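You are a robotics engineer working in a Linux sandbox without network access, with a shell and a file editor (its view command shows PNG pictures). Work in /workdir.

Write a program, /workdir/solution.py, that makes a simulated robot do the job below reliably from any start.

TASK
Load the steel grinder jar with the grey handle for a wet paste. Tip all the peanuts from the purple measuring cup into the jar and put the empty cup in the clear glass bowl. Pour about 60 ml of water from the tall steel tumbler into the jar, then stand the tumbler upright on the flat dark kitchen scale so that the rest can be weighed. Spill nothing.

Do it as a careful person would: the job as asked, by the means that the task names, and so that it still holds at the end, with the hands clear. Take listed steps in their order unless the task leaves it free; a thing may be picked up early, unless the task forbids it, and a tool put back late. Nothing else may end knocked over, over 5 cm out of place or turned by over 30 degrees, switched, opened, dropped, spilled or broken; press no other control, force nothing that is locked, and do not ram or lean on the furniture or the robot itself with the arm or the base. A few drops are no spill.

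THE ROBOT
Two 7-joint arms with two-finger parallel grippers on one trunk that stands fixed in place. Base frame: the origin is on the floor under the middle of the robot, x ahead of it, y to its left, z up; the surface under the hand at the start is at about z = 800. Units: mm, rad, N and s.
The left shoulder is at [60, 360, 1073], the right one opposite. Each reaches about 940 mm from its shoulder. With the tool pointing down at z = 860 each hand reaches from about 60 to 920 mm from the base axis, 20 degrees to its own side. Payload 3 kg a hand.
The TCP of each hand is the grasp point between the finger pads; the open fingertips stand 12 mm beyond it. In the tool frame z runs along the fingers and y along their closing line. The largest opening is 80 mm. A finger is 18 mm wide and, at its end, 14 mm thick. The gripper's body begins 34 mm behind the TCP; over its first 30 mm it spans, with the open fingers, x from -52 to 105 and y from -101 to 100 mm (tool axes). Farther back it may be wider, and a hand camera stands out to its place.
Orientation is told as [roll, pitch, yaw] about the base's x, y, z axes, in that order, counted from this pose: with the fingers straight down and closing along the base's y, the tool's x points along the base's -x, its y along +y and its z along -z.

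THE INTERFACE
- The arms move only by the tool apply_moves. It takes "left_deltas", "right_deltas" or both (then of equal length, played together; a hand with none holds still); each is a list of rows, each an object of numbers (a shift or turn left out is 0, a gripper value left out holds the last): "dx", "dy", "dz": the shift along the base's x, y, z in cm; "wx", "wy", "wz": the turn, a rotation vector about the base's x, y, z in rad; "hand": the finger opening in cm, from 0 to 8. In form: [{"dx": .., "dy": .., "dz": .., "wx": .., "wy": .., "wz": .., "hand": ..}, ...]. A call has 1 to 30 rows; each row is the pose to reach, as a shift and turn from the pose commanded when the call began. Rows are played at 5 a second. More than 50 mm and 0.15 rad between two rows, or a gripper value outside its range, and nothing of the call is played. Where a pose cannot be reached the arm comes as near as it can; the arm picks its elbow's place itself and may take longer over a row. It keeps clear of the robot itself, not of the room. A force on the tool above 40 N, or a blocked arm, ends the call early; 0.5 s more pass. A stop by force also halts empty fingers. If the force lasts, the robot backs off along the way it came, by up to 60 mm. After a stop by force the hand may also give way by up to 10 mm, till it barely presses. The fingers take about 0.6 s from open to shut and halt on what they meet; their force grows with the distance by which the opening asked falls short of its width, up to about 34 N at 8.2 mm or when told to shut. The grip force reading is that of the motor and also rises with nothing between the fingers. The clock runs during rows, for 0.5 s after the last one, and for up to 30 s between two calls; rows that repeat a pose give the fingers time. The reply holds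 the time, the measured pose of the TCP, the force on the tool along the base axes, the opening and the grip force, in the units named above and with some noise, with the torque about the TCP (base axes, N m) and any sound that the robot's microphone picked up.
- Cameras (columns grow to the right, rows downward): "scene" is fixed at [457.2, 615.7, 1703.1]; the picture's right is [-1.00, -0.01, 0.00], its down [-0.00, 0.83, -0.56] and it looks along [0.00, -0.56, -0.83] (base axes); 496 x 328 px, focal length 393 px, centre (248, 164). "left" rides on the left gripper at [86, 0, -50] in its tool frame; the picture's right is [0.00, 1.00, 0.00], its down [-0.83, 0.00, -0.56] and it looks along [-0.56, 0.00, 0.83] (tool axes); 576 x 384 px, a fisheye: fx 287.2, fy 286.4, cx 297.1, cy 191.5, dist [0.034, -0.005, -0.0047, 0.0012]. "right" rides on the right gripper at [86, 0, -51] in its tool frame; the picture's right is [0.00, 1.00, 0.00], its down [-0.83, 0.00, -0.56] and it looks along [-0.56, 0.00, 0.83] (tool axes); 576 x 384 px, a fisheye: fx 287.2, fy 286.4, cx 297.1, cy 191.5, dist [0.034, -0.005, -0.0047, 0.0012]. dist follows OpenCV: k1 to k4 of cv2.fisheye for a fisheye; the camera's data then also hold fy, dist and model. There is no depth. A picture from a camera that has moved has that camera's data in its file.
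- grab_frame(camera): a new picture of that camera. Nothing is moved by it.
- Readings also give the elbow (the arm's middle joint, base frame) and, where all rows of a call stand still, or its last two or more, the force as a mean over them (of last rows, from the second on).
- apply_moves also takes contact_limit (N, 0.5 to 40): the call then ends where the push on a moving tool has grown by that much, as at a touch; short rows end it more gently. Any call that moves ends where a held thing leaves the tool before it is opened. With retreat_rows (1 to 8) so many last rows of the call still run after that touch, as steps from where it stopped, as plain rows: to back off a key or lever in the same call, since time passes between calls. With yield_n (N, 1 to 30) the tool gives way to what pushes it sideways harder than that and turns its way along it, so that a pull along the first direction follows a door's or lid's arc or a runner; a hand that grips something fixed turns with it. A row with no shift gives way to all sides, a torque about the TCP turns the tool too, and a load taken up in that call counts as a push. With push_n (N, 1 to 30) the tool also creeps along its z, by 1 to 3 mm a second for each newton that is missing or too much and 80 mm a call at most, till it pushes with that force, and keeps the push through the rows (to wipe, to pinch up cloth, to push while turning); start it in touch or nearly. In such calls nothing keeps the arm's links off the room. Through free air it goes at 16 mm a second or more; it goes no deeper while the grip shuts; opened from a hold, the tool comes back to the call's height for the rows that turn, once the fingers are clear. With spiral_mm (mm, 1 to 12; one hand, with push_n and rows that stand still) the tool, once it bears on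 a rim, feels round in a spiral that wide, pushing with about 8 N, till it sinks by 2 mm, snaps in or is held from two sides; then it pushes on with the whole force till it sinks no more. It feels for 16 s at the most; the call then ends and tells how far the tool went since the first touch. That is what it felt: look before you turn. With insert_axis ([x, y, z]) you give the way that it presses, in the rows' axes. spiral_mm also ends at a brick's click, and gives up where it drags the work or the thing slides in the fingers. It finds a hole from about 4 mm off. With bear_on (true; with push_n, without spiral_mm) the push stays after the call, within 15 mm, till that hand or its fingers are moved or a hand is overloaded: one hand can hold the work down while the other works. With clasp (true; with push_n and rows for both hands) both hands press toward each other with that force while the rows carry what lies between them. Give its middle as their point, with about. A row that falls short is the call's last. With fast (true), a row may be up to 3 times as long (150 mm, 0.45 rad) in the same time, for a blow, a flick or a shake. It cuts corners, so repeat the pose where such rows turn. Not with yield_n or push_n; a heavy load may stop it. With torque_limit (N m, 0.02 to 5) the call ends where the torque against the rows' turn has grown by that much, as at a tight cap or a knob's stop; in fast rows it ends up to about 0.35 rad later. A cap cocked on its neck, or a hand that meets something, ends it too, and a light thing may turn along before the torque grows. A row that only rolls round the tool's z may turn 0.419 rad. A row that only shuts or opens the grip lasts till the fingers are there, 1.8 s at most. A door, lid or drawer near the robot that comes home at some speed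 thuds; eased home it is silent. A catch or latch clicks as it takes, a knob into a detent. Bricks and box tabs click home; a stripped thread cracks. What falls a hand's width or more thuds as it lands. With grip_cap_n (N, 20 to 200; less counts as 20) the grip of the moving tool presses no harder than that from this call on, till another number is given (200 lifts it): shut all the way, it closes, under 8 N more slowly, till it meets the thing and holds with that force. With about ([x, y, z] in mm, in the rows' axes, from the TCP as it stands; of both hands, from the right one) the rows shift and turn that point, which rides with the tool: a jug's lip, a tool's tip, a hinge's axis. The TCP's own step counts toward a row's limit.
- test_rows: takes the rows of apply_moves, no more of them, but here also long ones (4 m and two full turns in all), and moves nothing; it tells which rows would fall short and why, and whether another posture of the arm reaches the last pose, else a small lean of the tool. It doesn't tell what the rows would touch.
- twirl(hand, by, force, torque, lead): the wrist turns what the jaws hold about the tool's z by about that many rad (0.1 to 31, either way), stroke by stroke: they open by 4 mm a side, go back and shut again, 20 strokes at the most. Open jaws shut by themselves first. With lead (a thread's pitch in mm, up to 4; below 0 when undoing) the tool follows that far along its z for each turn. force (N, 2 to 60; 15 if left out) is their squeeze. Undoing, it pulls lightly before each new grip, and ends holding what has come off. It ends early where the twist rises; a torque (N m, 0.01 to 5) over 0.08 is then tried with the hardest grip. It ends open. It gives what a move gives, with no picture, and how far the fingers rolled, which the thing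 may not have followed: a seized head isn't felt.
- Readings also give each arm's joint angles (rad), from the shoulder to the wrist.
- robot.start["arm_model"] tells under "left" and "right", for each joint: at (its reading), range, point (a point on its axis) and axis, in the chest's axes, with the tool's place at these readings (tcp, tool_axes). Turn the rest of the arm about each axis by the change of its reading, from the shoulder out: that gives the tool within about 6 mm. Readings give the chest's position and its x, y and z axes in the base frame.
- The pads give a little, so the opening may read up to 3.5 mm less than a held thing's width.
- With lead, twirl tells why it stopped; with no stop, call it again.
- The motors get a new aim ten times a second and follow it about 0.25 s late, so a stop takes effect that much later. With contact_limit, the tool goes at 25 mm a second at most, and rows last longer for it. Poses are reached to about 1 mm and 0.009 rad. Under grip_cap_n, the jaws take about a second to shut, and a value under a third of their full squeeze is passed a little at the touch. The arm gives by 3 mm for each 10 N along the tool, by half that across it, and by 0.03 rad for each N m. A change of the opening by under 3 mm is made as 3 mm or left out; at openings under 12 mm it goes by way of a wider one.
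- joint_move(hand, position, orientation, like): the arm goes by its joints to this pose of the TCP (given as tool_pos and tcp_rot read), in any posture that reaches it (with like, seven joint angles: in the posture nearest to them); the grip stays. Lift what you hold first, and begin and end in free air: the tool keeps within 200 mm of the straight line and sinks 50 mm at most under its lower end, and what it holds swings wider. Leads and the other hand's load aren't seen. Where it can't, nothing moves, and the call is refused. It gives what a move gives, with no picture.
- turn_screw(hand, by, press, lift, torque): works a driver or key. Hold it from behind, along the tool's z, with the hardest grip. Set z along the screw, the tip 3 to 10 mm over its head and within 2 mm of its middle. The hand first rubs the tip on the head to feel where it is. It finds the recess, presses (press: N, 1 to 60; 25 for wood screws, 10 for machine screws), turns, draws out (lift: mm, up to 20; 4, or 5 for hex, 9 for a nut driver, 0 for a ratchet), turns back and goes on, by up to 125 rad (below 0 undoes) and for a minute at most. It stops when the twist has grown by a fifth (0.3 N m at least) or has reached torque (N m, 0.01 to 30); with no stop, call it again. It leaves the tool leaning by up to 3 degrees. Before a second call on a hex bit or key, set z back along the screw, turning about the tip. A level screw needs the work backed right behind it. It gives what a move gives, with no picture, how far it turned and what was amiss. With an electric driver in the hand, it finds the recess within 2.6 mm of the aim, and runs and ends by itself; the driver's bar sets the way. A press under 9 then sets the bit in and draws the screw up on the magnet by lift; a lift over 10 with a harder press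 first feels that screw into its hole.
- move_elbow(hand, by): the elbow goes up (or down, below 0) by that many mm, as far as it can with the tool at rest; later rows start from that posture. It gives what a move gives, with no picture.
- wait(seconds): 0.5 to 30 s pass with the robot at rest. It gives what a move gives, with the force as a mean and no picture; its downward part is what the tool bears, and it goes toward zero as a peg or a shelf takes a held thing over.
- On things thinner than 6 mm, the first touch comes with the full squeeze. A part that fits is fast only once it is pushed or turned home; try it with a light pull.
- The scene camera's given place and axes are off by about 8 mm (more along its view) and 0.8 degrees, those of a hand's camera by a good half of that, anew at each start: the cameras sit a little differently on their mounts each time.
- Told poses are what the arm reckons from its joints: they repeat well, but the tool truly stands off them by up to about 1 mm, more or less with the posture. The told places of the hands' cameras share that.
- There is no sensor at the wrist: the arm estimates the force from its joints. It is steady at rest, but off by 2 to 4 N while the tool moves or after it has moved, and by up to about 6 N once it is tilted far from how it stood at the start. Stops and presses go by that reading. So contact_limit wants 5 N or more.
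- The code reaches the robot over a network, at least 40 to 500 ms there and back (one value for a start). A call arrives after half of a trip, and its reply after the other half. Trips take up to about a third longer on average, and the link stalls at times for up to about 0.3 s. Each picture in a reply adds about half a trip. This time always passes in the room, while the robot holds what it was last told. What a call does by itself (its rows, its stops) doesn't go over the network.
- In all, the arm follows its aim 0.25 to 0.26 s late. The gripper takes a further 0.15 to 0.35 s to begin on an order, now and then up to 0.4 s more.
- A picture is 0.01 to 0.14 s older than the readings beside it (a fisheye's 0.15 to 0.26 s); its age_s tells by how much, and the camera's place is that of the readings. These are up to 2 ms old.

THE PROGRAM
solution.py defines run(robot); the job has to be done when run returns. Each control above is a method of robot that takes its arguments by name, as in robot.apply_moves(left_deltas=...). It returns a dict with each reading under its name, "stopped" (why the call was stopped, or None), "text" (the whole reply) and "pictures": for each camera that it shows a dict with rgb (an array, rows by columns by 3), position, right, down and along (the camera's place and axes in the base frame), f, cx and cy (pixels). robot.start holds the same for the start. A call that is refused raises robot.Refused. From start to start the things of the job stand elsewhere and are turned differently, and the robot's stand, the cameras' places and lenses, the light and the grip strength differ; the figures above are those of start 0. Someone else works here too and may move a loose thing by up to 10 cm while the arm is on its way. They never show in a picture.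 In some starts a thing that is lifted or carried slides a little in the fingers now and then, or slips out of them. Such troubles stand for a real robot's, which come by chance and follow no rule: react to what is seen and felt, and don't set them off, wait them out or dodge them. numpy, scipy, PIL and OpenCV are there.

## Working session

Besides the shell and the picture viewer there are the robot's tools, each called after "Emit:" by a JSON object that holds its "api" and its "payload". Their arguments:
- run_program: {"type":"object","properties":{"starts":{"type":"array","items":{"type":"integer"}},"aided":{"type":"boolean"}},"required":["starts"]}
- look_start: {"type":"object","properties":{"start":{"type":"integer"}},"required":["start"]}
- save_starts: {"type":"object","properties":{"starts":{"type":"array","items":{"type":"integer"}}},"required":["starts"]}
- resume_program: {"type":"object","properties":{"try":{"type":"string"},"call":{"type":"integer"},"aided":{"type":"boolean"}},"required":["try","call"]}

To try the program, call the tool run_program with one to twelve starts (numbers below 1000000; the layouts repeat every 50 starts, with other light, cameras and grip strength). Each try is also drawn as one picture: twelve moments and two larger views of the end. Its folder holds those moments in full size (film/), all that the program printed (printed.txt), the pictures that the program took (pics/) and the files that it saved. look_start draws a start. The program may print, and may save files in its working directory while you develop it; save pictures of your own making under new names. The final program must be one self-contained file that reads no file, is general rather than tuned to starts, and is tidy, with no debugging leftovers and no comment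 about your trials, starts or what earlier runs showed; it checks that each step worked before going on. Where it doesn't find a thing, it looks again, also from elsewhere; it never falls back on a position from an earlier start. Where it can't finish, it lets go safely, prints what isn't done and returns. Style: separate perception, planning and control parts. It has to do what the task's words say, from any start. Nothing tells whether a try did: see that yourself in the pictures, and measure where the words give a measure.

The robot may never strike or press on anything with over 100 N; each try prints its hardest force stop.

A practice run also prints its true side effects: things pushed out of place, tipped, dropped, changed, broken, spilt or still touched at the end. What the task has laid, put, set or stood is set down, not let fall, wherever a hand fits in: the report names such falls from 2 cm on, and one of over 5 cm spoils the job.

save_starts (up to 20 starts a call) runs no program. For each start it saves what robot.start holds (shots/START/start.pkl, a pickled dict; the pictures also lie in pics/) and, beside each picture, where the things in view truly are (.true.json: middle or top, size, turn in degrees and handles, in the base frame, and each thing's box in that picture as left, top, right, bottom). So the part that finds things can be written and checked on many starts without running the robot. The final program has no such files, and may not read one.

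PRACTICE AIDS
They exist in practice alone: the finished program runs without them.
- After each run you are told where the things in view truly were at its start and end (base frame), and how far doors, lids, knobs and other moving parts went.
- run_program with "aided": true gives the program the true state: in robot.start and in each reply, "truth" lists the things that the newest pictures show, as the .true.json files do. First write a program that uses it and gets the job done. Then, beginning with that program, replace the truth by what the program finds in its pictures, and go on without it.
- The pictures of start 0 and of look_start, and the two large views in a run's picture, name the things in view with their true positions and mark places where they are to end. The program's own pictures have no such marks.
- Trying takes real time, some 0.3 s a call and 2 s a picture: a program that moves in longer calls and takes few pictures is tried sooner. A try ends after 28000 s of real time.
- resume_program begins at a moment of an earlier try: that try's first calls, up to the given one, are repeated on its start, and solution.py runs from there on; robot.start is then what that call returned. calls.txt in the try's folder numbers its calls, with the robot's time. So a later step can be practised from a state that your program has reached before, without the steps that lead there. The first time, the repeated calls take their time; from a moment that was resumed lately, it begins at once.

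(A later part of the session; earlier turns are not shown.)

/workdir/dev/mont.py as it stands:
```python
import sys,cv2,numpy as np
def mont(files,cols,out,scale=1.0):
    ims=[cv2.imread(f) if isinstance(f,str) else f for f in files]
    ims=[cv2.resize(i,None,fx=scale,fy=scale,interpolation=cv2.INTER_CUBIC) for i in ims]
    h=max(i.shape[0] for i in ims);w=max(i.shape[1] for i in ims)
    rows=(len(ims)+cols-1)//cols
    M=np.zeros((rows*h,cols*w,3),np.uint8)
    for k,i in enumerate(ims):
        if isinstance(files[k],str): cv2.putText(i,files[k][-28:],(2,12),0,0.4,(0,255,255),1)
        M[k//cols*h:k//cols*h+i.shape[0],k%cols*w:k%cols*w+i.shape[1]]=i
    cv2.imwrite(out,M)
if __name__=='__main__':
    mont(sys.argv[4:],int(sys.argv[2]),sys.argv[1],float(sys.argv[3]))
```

View /tmp/m1.png

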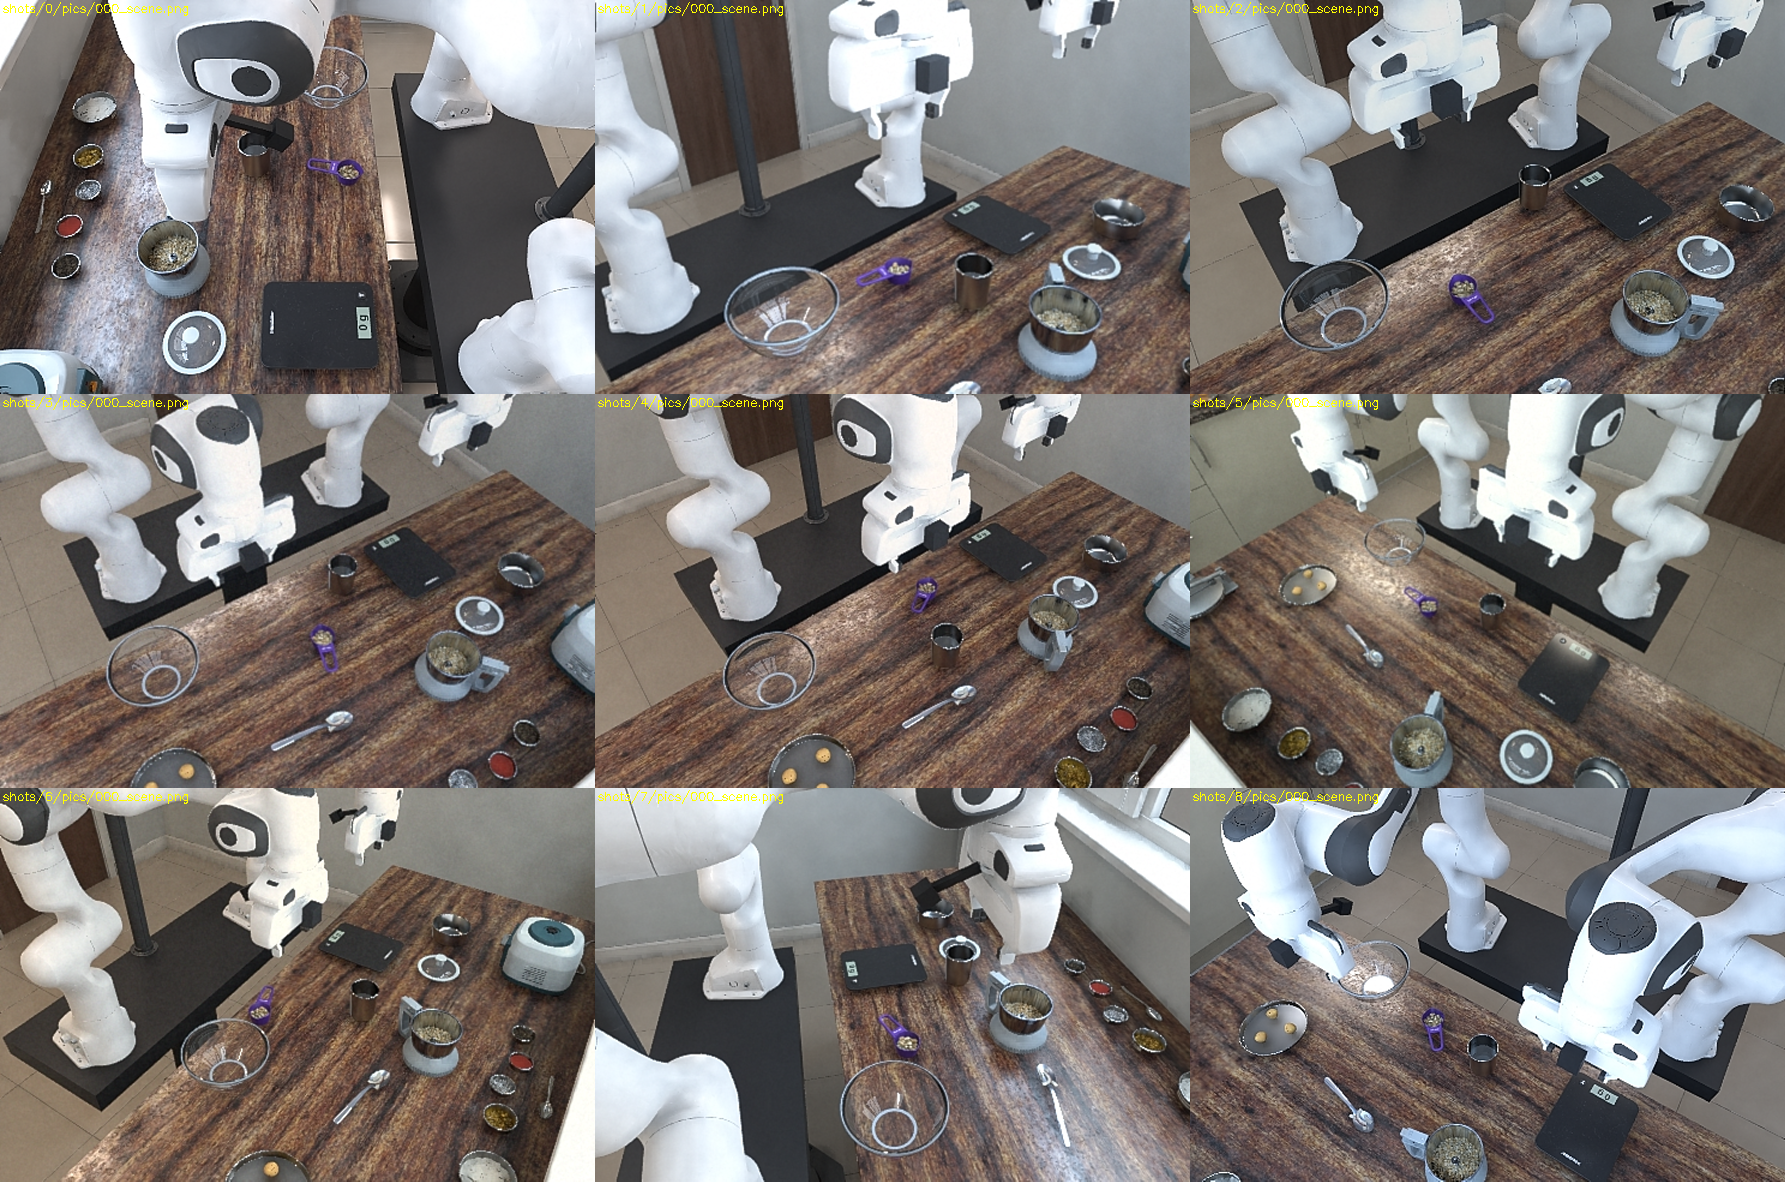

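View /tmp/m2.png

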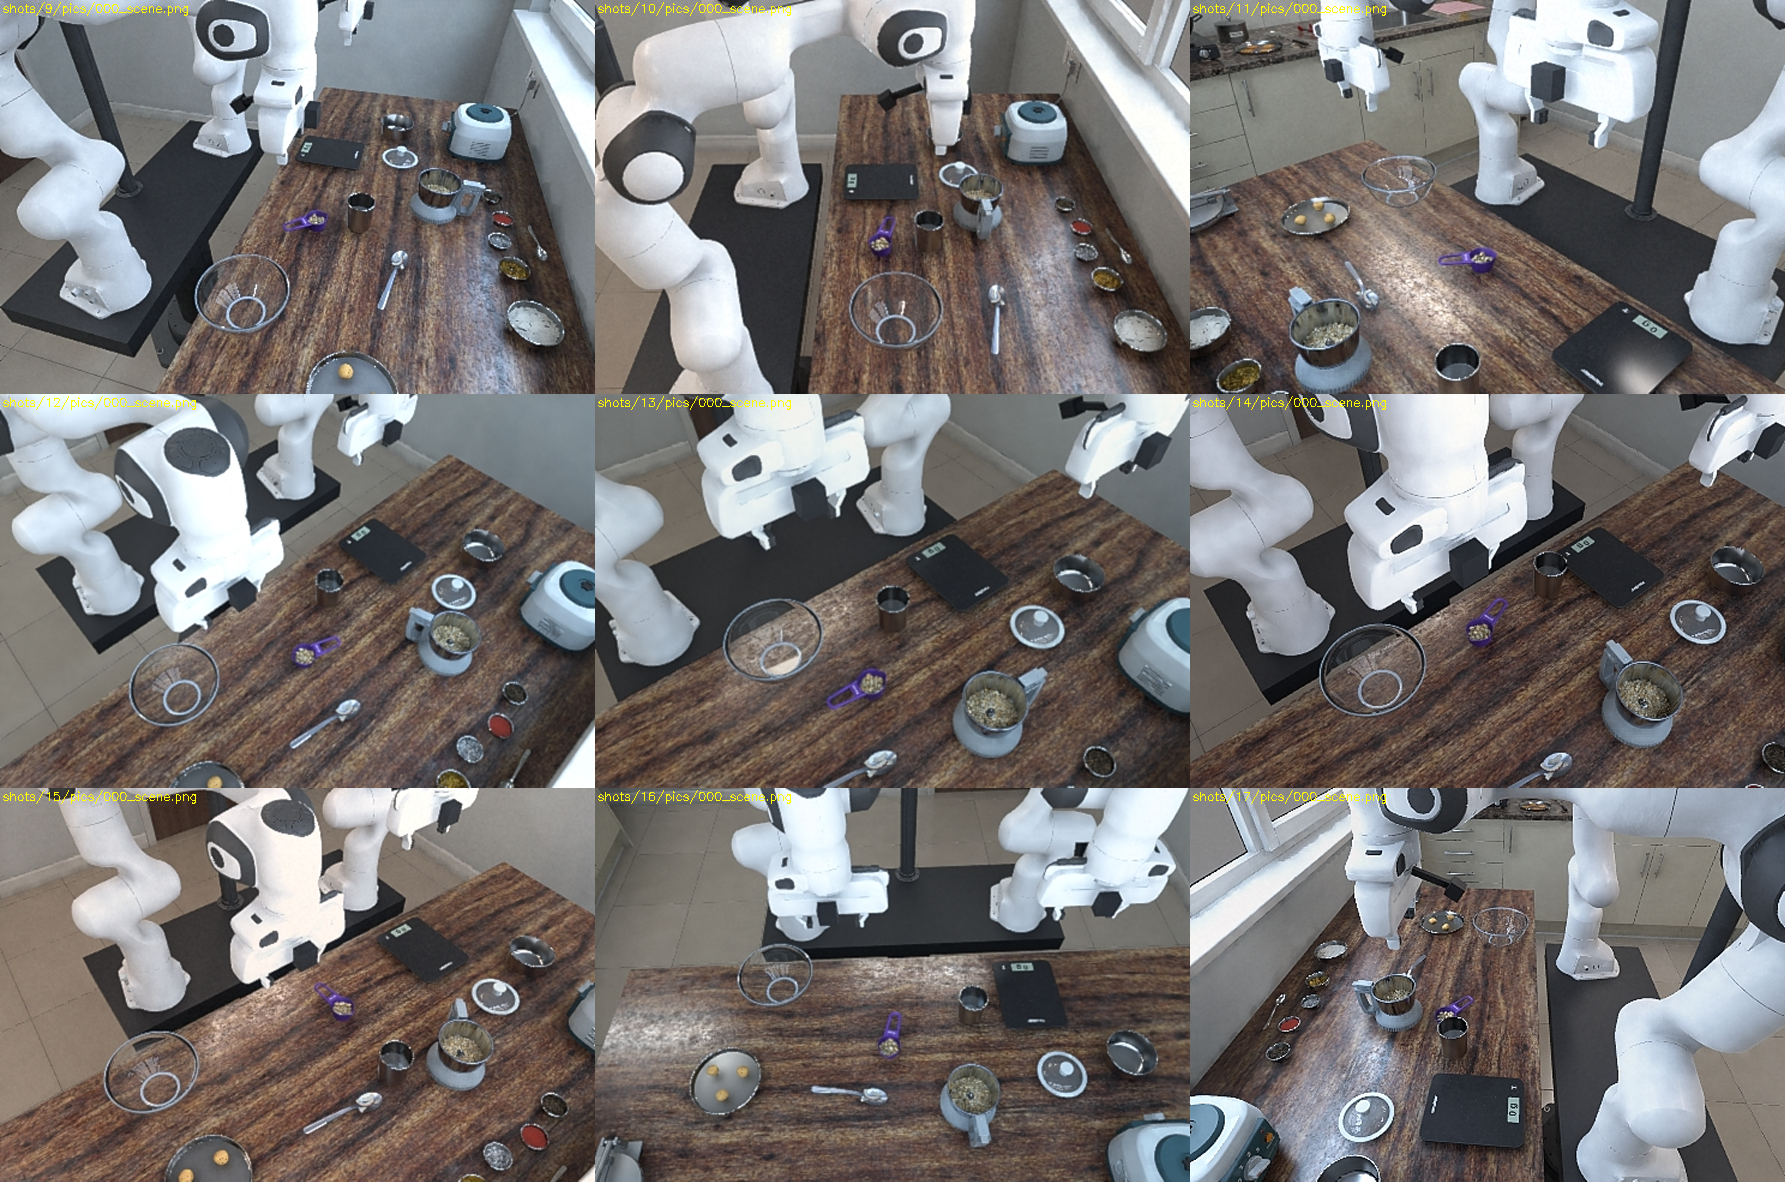

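```bash
cd /workdir; cat > dev/base0.py <<'E'
import numpy as np, pickle, time
from scipy.spatial.transform import Rotation as Rot
R0=np.diag([-1.,1.,-1.])
def Rz(a): return Rot.from_rotvec([0,0,a]).as_matrix()
def Ry(a): return Rot.from_rotvec([0,a,0]).as_matrix()
def Rx(a): return Rot.from_rotvec([a,0,0]).as_matrix()
def lean(az,al):
    "tool pointing toward azimuth az, leaning al from straight down, camera on top"
    return Rz(az)@Ry(-al)@Rz(np.pi)@R0
def rpy(R): return Rot.from_matrix(R@R0.T).as_euler('xyz').tolist()
class Arm:
    def __init__(s,robot,side):
        s.r=robot;s.side=side;s.sync(robot.start);s.log=[]
    def meas(s,rep):
        return np.array(rep[s.side+'_tool_pos']),Rot.from_euler('xyz',rep[s.side+'_tcp_rot']).as_matrix()@R0
    def sync(s,rep):
        s.p,s.R=s.meas(rep);s.rep=rep
    def go(s,poses,step=40,turn=0.12,hand=None,**kw):
        seq=[];p,R=s.p,s.R
        for (p1,R1) in poses:
            p1=np.array(p1,float);w=Rot.from_matrix(R1@R.T).as_rotvec()
            n=max(1,int(np.ceil(max(np.linalg.norm(p1-p)/step,np.linalg.norm(w)/turn))))
            for k in range(1,n+1): seq.append((p+(p1-p)*k/n,Rot.from_rotvec(w*k/n).as_matrix()@R))
            p,R=p1,R1
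        while seq:
            ch,seq=seq[:24],seq[24:]
            rows=[]
            for p,R in ch:
                d=(p-s.p)/10;w=Rot.from_matrix(R@s.R.T).as_rotvec()
                row=dict(zip(('dx','dy','dz','wx','wy','wz'),map(float,[*d,*w])))
                if hand is not None: row['hand']=hand/10
                rows.append(row)
            rep=s.r.apply_moves(**{s.side+'_deltas':rows},**kw);s.rep=rep
            s.p,s.R=ch[-1]
            mp,mR=s.meas(rep)
            e=np.linalg.norm(mp-s.p);ea=Rot.from_matrix(mR@s.R.T).magnitude()
            print(s.side,'t',rep['time_s'],'err %.1f %.3f'%(e,ea),'q',rep[s.side+'_joint angles'],'F',rep[s.side+'_contact_force'],'M',rep[s.side+'_moment'],'w',rep[s.side+'_width'],rep[s.side+'_gripper_force'],rep['stopped'])
            if rep['stopped'] or e>5 or ea>.05:
                print(rep['text']);s.sync(rep);return rep
        return rep
    def jm(s,p,R,like=None):
        kw={} if like is None else dict(like=list(map(float,like)))
        rep=s.r.joint_move(hand=s.side,position=list(map(float,p)),orientation=rpy(R),**kw)
        s.sync(rep);print('jm',rep['time_s'],s.p-p,rep[s.side+'_joint angles'],rep['stopped']);return rep
SH=[]
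def snap(robot,cam,tag):
    rep=robot.grab_frame(camera=cam);SH.append((tag,cam,rep));pickle.dump(SH,open('snaps.pkl','wb'));return rep
def truth(rep,name):
    for t in rep['truth']:
        if t['name']==name: return t
def campose(target,az,al,dist):
    R=lean(az,al);along=R@np.array([-.562,0,.827])
    c=np.array(target,float)-dist*along
    return c-R@np.array([86,0,-50.]),R
E
cat dev/base0.py - > solution.py <<'E'
def run(robot):
    import os
    print(os.getcwd(),os.listdir('.'))
    print(robot.start.keys());print(robot.start['truth'])
    L=Arm(robot,'left');Rr=Arm(robot,'right')
    d=np.radians
    rep=Rr.jm(*campose([500,-300,800],0,d(34),480))
    print(rep['text'],rep.keys())
    L.jm(*campose([520,200,800],d(-10),d(34),480))
    rep=snap(robot,'left','survey');print(rep['text'],rep.keys())
    snap(robot,'right','survey')
    snap(robot,'scene','survey')
    rep=Rr.go([campose([373,-328,850],0,d(34),260)]);print(rep['text'],rep.keys(),rep['pictures'].keys());snap(robot,'right','bowl')
    Rr.go([campose([368,-65,830],d(20),d(40),200)]);snap(robot,'right','cup')
    Rr.go([campose([368,-65,830],d(20),d(0),220)]);snap(robot,'right','cup')
    Rr.go([campose([550,-82,895],d(20),d(34),200)]);snap(robot,'right','tum')
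    Rr.go([campose([550,-82,895],d(20),d(50),160)]);snap(robot,'right','tum')
    Rr.go([campose([550,-82,895],d(20),d(10),160)]);snap(robot,'right','tum')
    Rr.go([campose([550,-82,895],d(20),d(0),130)]);snap(robot,'right','tum')
    rep=robot.test_rows(right_deltas=[{'dz':10},{'dx':30,'dz':10},{'dx':60,'dz':10},{'wz':2.0},{'wz':-2.0}]);print(rep)
    Rr.go([campose([450,-350,800],0,d(34),480)])
    L.go([campose([699,181,900],d(-10),d(34),200)]);snap(robot,'left','jar')
    L.go([campose([699,181,900],d(-10),d(70),220)]);snap(robot,'left','jar')
    L.go([campose([428,300,818],d(-10),d(34),260)]);snap(robot,'left','scale')
E
```

```text
(no output)
```

Emit:
{"api": "run_program", "payload": {"starts": [0], "aided": true}}

```text
start 0: the program ran to its end; ended at 33 s after 27 calls; force stops 0; side effects: none; picture: runs/002_start0/film.png
truly, at the start (base frame, mm): measuring cup middle [368.0, -65.0, 817.0], turned -12.0 degrees; grinder jar middle [699.0, 158.0, 856.0], turned 90.0 degrees; glass mixing bowl middle [373.0, -328.0, 844.0], turned 163.0 degrees; water tumbler middle [550.0, -82.0, 848.0], turned 16.0 degrees; kitchen scale pan top [428.0, 300.0, 818.0], turned -90.0 degrees; lid latch middle [699.0, 85.0, 904.0], slid to 0.0 (shut 0.0, open 9.0); coconut slice middle [679.0, -139.0, 811.0], turned -102.0 degrees; tablespoon middle [671.0, -195.0, 809.0], turned -101.0 degrees; coconut slice middle [690.0, -139.0, 808.0], turned -101.0 degrees; coconut slice middle [674.0, -128.0, 806.0], turned -101.0 degrees; jar spindle middle [699.0, 181.0, 831.0], turned to -0.0 degrees (shut 0.0, open 360.0); grinder jar lid middle [645.0, 335.0, 823.0], turned -90.0 degrees
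truly, at the end (base frame, mm): measuring cup middle [368.0, -65.0, 817.0], turned -12.0 degrees; grinder jar middle [699.0, 158.0, 856.0], turned 90.0 degrees; glass mixing bowl middle [373.0, -328.0, 844.0], turned 163.0 degrees; water tumbler middle [550.0, -82.0, 848.0], turned 16.0 degrees; kitchen scale pan top [428.0, 300.0, 818.0], turned -90.0 degrees; kitchen scale middle [410.0, 300.0, 809.0], turned -90.0 degrees; kitchen scale tare button middle [324.0, 245.0, 819.0], slid to -0.0 (shut 0.0, open 2.0); grinder jar lid middle [645.0, 335.0, 823.0], turned -90.0 degrees; steel bowl middle [615.0, 500.0, 828.0], turned -90.0 degrees; jar spindle middle [699.0, 181.0, 831.0], turned to -0.0 degrees (shut 0.0, open 360.0); lid latch middle [699.0, 85.0, 904.0], slid to 0.0 (shut 0.0, open 9.0); pulse button middle [790.0, 431.0, 874.0], slid to -0.0 (shut 0.0, open 4.0); speed dial middle [785.0, 485.0, 868.0], turned to 0.0 degrees (shut 0.0, open 135.0); dough ball middle [605.0, -460.0, 816.0]
truly, parts that move: lid latch slides from 0 (shut) to 9 (open) mm: 0 at the start, 0 to 0 on the way, 0 at the end; jar spindle turns from 0 (shut) to 360 (open) degrees: -0 at the start, -0 to -0 on the way, -0 at the end; kitchen scale tare button slides from 0 (shut) to 2 (open) mm: -0 at the start, -0 to -0 on the way, -0 at the end; pulse button slides from 0 (shut) to 4 (open) mm: -0 at the start, -0 to -0 on the way, -0 at the end; speed dial turns from 0 (shut) to 135 (open) degrees: 0 at the start, 0 to 0 on the way, 0 at the end; drive coupler turns from 0 (shut) to 360 (open) degrees: -0 at the start, -0 to -0 on the way, -0 at the end
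jar spindle', 'centre': [699.0, 181.0, 831.0], 'moves': 'turns', 'axis': [0.0, 0.0, 1.0], 'pivot': [699.0, 181.0, 800.0], 'now': -0.0, 'shut_open': [0.0, 360.0]}, {'name': 'kitchen scale', 'centre': [410.0, 300.0, 809.0], 'size': [170.0, 220.0, 18.0], 'yaw': -90.0, 'tilt': 0, 'foot_top_z': [800.0, 818.0]}, {'name': 'kitchen scale tare button', 'centre': [324.0, 245.0, 819.0], 'handles': [[324.0, 245.0, 821.0]], 'moves': 'slides', 'axis': [0.0, 0.0, -1.0], 'now': -0.0, 'shut_open': [0.0, 2.0]}, {'name': 'dough ball', 'centre': [605.0, -460.0, 816.0], 'corners': [[618.0, -460.0, 813.0], [608.0, -447.0, 815.0], [591.0, -458.0, 816.0], [602.0, -474.0, 818.0]], 'top_z': 828.0}, {'name': 'salt bowl', 'centre': [928.0, -5.0, 811.0], 'size': [54.0, 54.0, 21.0], 'yaw': -90.0, 'tilt': 0, 'foot_top_z': [800.0, 821.0]}, {'name': 'grinder jar lid', 'centre': [645.0, 335.0, 823.0], 'size': [119.0, 119.0, 47.0], 'yaw': -90.0, 'tilt': 0, 'foot_top_z': [800.0, 847.0], 'handles': [[645.0, 335.0, 838.0]]}], 'pictures': {}}
right t 23.1 err 0.7 0.003 q [1.045, -1.389, -0.618, 2.707, -1.04, 1.33, -2.332] F [0.0, -0.3, 0.1] M [0.28, 0.17, 0.02] w 79.9 0.0 None
left t 25.4 err 1.5 0.004 q [1.1, 0.195, -0.785, 2.302, 0.283, 0.117, -3.22] F [-0.9, 1.0, 4.6] M [-0.12, -0.02, 0.15] w 79.9 0.0 None
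left t 30.3 err 0.4 0.006 q [-1.157, 0.154, 1.449, 2.477, -2.862, 0.607, -0.332] F [0.6, 2.9, 2.1] M [-0.16, -0.29, -0.16] w 79.9 0.2 None
left t 32.9 err 28.3 0.076 q [-2.847, 0.555, 2.66, 3.009, -1.538, 0.017, -1.981] F [-0.1, 1.7, 0.3] M [-0.06, -0.32, 0.05] w 79.9 0.0 None
time_s: 32.9
left_tool_pos: [411.0, 293.7, 987.2]
left_tcp_rot: [0.004, 0.669, 2.976]
left_contact_force: [-0.1, 1.7, 0.3]
left_moment: [-0.06, -0.32, 0.05]
left_width: 79.9
left_gripper_force: 0.0
left_joint angles: [-2.847, 0.555, 2.66, 3.009, -1.538, 0.017, -1.981]
left_elbow: [-28.7, 427.1, 1380.1]
left hand out of reach, approached as far as the arm can: row 6 (row 6: joint 1, 4 at its end (1 is at the shoulder); short by 28.0 mm and 0.07 rad)
right_tool_pos: [407.9, -350.2, 1191.1]
right_tcp_rot: [0.003, 0.59, -3.14]
right_contact_force: [0.6, 0.0, 0.1]
right_moment: [0.23, 0.24, 0.06]
right_width: 79.9
right_gripper_force: 0.0
right_joint angles: [1.047, -1.388, -0.618, 2.707, -1.038, 1.33, -2.33]
right_elbow: [-48.1, -641.9, 1196.8]
left joints allow a turn about the tool's z of: [0.349, -4.014]
chest position: [-0.1, -0.2, 1073.0]
chest axes: [[1.0, 0.0001, 0.0], [-0.0001, 1.0, 0.0001], [0.0, -0.0001, 1.0]]
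```

```bash
cd /workdir; ls -R runs/002_start0 | head -90; cat runs/002_start0/calls.txt | cut -c1-200; cut -c1-700 runs/002_start0/printed.txt | grep -v '^right_\|^left_\|^chest' | head -60
```

```text
runs/002_start0:
calls.txt
film
film.png
pics
printed.txt
snaps.pkl
solution.py

runs/002_start0/film:
00_0s.png
01_9s.png
02_9s.png
03_9s.png
04_14s.png
05_14s.png
06_19s.png
07_19s.png
08_25s.png
09_33s.png
10_33s.png
11_33s.png

runs/002_start0/pics:
000_left.json
000_left.png
000_right.json
000_right.png
000_scene.json
000_scene.png
004_left.json
004_left.png
005_right.json
005_right.png
006_scene.json
006_scene.png
008_right.json
008_right.png
010_right.json
010_right.png
012_right.json
012_right.png
015_right.json
015_right.png
017_right.json
017_right.png
019_right.json
019_right.png
022_right.json
022_right.png
027_left.json
027_left.png
029_left.json
029_left.png
032_left.json
032_left.png
1 4.3 s joint_move
2 8.6 s joint_move
3 8.7 s grab_frame
4 8.8 s grab_frame
5 9.0 s grab_frame
6 10.6 s apply_moves
7 10.8 s grab_frame
8 11.6 s apply_moves
9 11.7 s grab_frame
10 14.0 s apply_moves
11 14.1 s grab_frame
12 15.7 s apply_moves
13 15.8 s grab_frame
14 17.1 s apply_moves
15 17.2 s grab_frame
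16 19.1 s apply_moves
17 19.2 s grab_frame
18 20.2 s apply_moves
19 20.3 s grab_frame
20 20.5 s test_rows
21 23.1 s apply_moves
22 25.4 s apply_moves
23 25.5 s grab_frame
24 30.3 s apply_moves
25 30.4 s grab_frame
26 32.9 s apply_moves
27 33.0 s grab_frame
/workdir/runs/002_start0 ['.link', 'solution.py', 'printed.txt', 'pics']
dict_keys(['stopped', 'text', 'time_s', 'left_tool_pos', 'left_tcp_rot', 'left_contact_force', 'left_moment', 'left_width', 'left_gripper_force', 'left_joint angles', 'left_elbow', 'right_tool_pos', 'right_tcp_rot', 'right_contact_force', 'right_moment', 'right_width', 'right_gripper_force', 'right_joint angles', 'right_elbow', 'chest position', 'chest axes', 'truth', 'pictures', 'arm_model'])
[{'name': 'measuring cup', 'centre': [368.0, -65.0, 817.0], 'size': [129.0, 58.0, 35.0], 'yaw': -12.0, 'tilt': 0, 'foot_top_z': [800.0, 835.0]}, {'name': 'grinder jar', 'centre': [699.0, 158.0, 856.0], 'size': [177.0, 131.0, 112.0], 'yaw': 90.0, 'tilt': 0, 'foot_top_z': [800.0, 912.0], 'handles': [[700.0, 78.0, 855.0]]}, {'name': 'glass mixing bowl', 'centre': [373.0, -328.0, 844.0], 'size': [193.0, 193.0, 89.0], 'yaw': 163.0, 'tilt': 0, 'foot_top_z': [800.0, 889.0]}, {'name': 'water tumbler', 'centre': [550.0, -82.0, 848.0], 'size': [72.0, 72.0, 95.0], 'yaw': 16.0, 'tilt': 0, 'foot_top_z': [800.0, 895.0]}, {'name': 'kitchen scale pan', 'top': [428.0, 300.0, 818.0], 'size': [146.0, 140.0], '
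jm 4.3 [ 0.37362546  0.1        -0.10016412] [1.119, -1.11, -0.67, 2.604, -1.042, 1.152, -2.246] None
time_s: 4.3
jm 8.6 [-0.35949056  0.36345088 -0.20016412] [1.028, -0.782, -0.548, 2.545, -0.791, 0.838, -2.403] None
taken dict_keys(['stopped', 'text', 'taken', 'truth', 'pictures'])
right t 10.6 err 68.1 0.005 q [0.995, -1.576, -0.792, 3.035, -1.278, 1.29, -2.173] F [2.1, -2.0, 1.0] M [0.2, 0.4, 0.24] w 79.9 0.1 None
time_s: 10.6
right hand out of reach, approached as far as the arm can: row 5 (row 5: joint 4 at its end (1 is at the shoulder); short by 33.0 mm and 0.0 rad)
right joints allow a turn about the tool's z of: [4.189, -0.698]
time_s: 10.6
right hand out of reach, approached as far as the arm can: row 5 (row 5: joint 4 at its end (1 is at the shoulder); short by 33.0 mm and 0.0 rad)
right joints allow a turn about the tool's z of: [4.189, -0.698]
right t 11.6 err 277.8 0.363 q [1.018, -1.59, -0.803, 3.033, -1.293, 1.312, -2.161] F [1.1, -0.2, 0.2] M [0.15, 0.24, 0.13] w 79.9 0.2 None
time_s: 11.6
right hand out of reach, approached as far as the arm can: row 1 (row 1: the arm would meet the robot's body; short by 39.0 mm and 0.052 rad)
right joints allow a turn about the tool's z of: [4.189, -0.175]
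right t 14.0 err 0.8 0.004 q [2.208, -0.747, -1.433, 2.423, -0.88, 1.059, -2.131] F [-0.4, -1.9, -0.6] M [0.12, -0.1, 0.04] w 79.9 0.0 None
right t 15.7 err 0.7 0.007 q [1.897, -0.651, -1.389, 2.496, -1.51, 0.623, -1.897] F [0.7, 0.6, 0.2] M [0.15, 0.28, -0.05] w 79.9 0.0 None
right t 17.1 err 0.7 0.003 q [1.981, -0.658, -1.539, 2.587, -2.272, 0.635, -1.244] F [1.2, -1.5, 1.9] M [0.21, 0.58, 0.15] w 79.9 0.1 None
right t 19.1 err 1.0 0.007 q [2.239, -0.709, -1.621, 2.224, -0.984, 0.941, -2.318] F [-1.0, -0.8, 0.4] M [0.07, -0.06, -0.07] w 79.9 0.0 None
right t 20.2 err 0.8 0.009 q [2.363, -0.768, -1.716, 2.124, -0.881, 1.093, -2.389] F [-0.2, -0.5, 0.6] M [0.06, -0.05, 0.02] w 79.9 0.0 None
{'stopped': None, 'text': 'right hand would fall short: row 2, 3, 4, 5 (row 2: joint 1 at its end (1 is at the shoulder); short by 91.0 mm and 0.0 rad; another posture of the arm reaches the last pose)', 'right hand would fall short': 'row 2, 3, 4, 5 (row 2: joint 1 at its end (1 is at the shoulder); short by 91.0 mm and 0.0 rad; another posture of the arm reaches the last pose)', 'truth': [{'name': 'measuring cup', 'centre': [368.0, -65.0, 817.0], 'size': [129.0, 58.0, 35.0], 'yaw': -12.0, 'tilt': 0, 'foot_top_z': [800.0, 835.0]}, {'name': 'grinder jar', 'centre': [699.0, 158.0, 856.0], 'size': [177.0, 131.0, 112.0], 'yaw': 90.0, 'tilt': 0, 'foot_top_z': [800.0, 912.0], 'handles': [[700.0, 
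right t 23.1 err 0.7 0.003 q [1.045, -1.389, -0.618, 2.707, -1.04, 1.33, -2.332] F [0.0, -0.3, 0.1] M [0.28, 0.17, 0.02] w 79.9 0.0 None
left t 25.4 err 1.5 0.004 q [1.1, 0.195, -0.785, 2.302, 0.283, 0.117, -3.22] F [-0.9, 1.0, 4.6] M [-0.12, -0.02, 0.15] w 79.9 0.0 None
left t 30.3 err 0.4 0.006 q [-1.157, 0.154, 1.449, 2.477, -2.862, 0.607, -0.332] F [0.6, 2.9, 2.1] M [-0.16, -0.29, -0.16] w 79.9 0.2 None
left t 32.9 err 28.3 0.076 q [-2.847, 0.555, 2.66, 3.009, -1.538, 0.017, -1.981] F [-0.1, 1.7, 0.3] M [-0.06, -0.32, 0.05] w 79.9 0.0 None
time_s: 32.9
left hand out of reach, approached as far as the arm can: row 6 (row 6: joint 1, 4 at its end (1 is at the shoulder); short by 28.0 mm and 0.07 rad)
left joints allow a turn about the tool's z of: [0.349, -4.014]
```

```bash
cd /workdir/runs/002_start0/pics; python3 /workdir/dev/mont.py /tmp/m1.png 2 1.6 004_left.png 005_right.png 008_right.png 012_right.png 027_left.png 029_left.png;python3 /workdir/dev/mont.py /tmp/m2.png 2 1.6 015_right.png 017_right.png 019_right.png 022_right.png 032_left.png 006_scene.png
```

```text
(no output)
```

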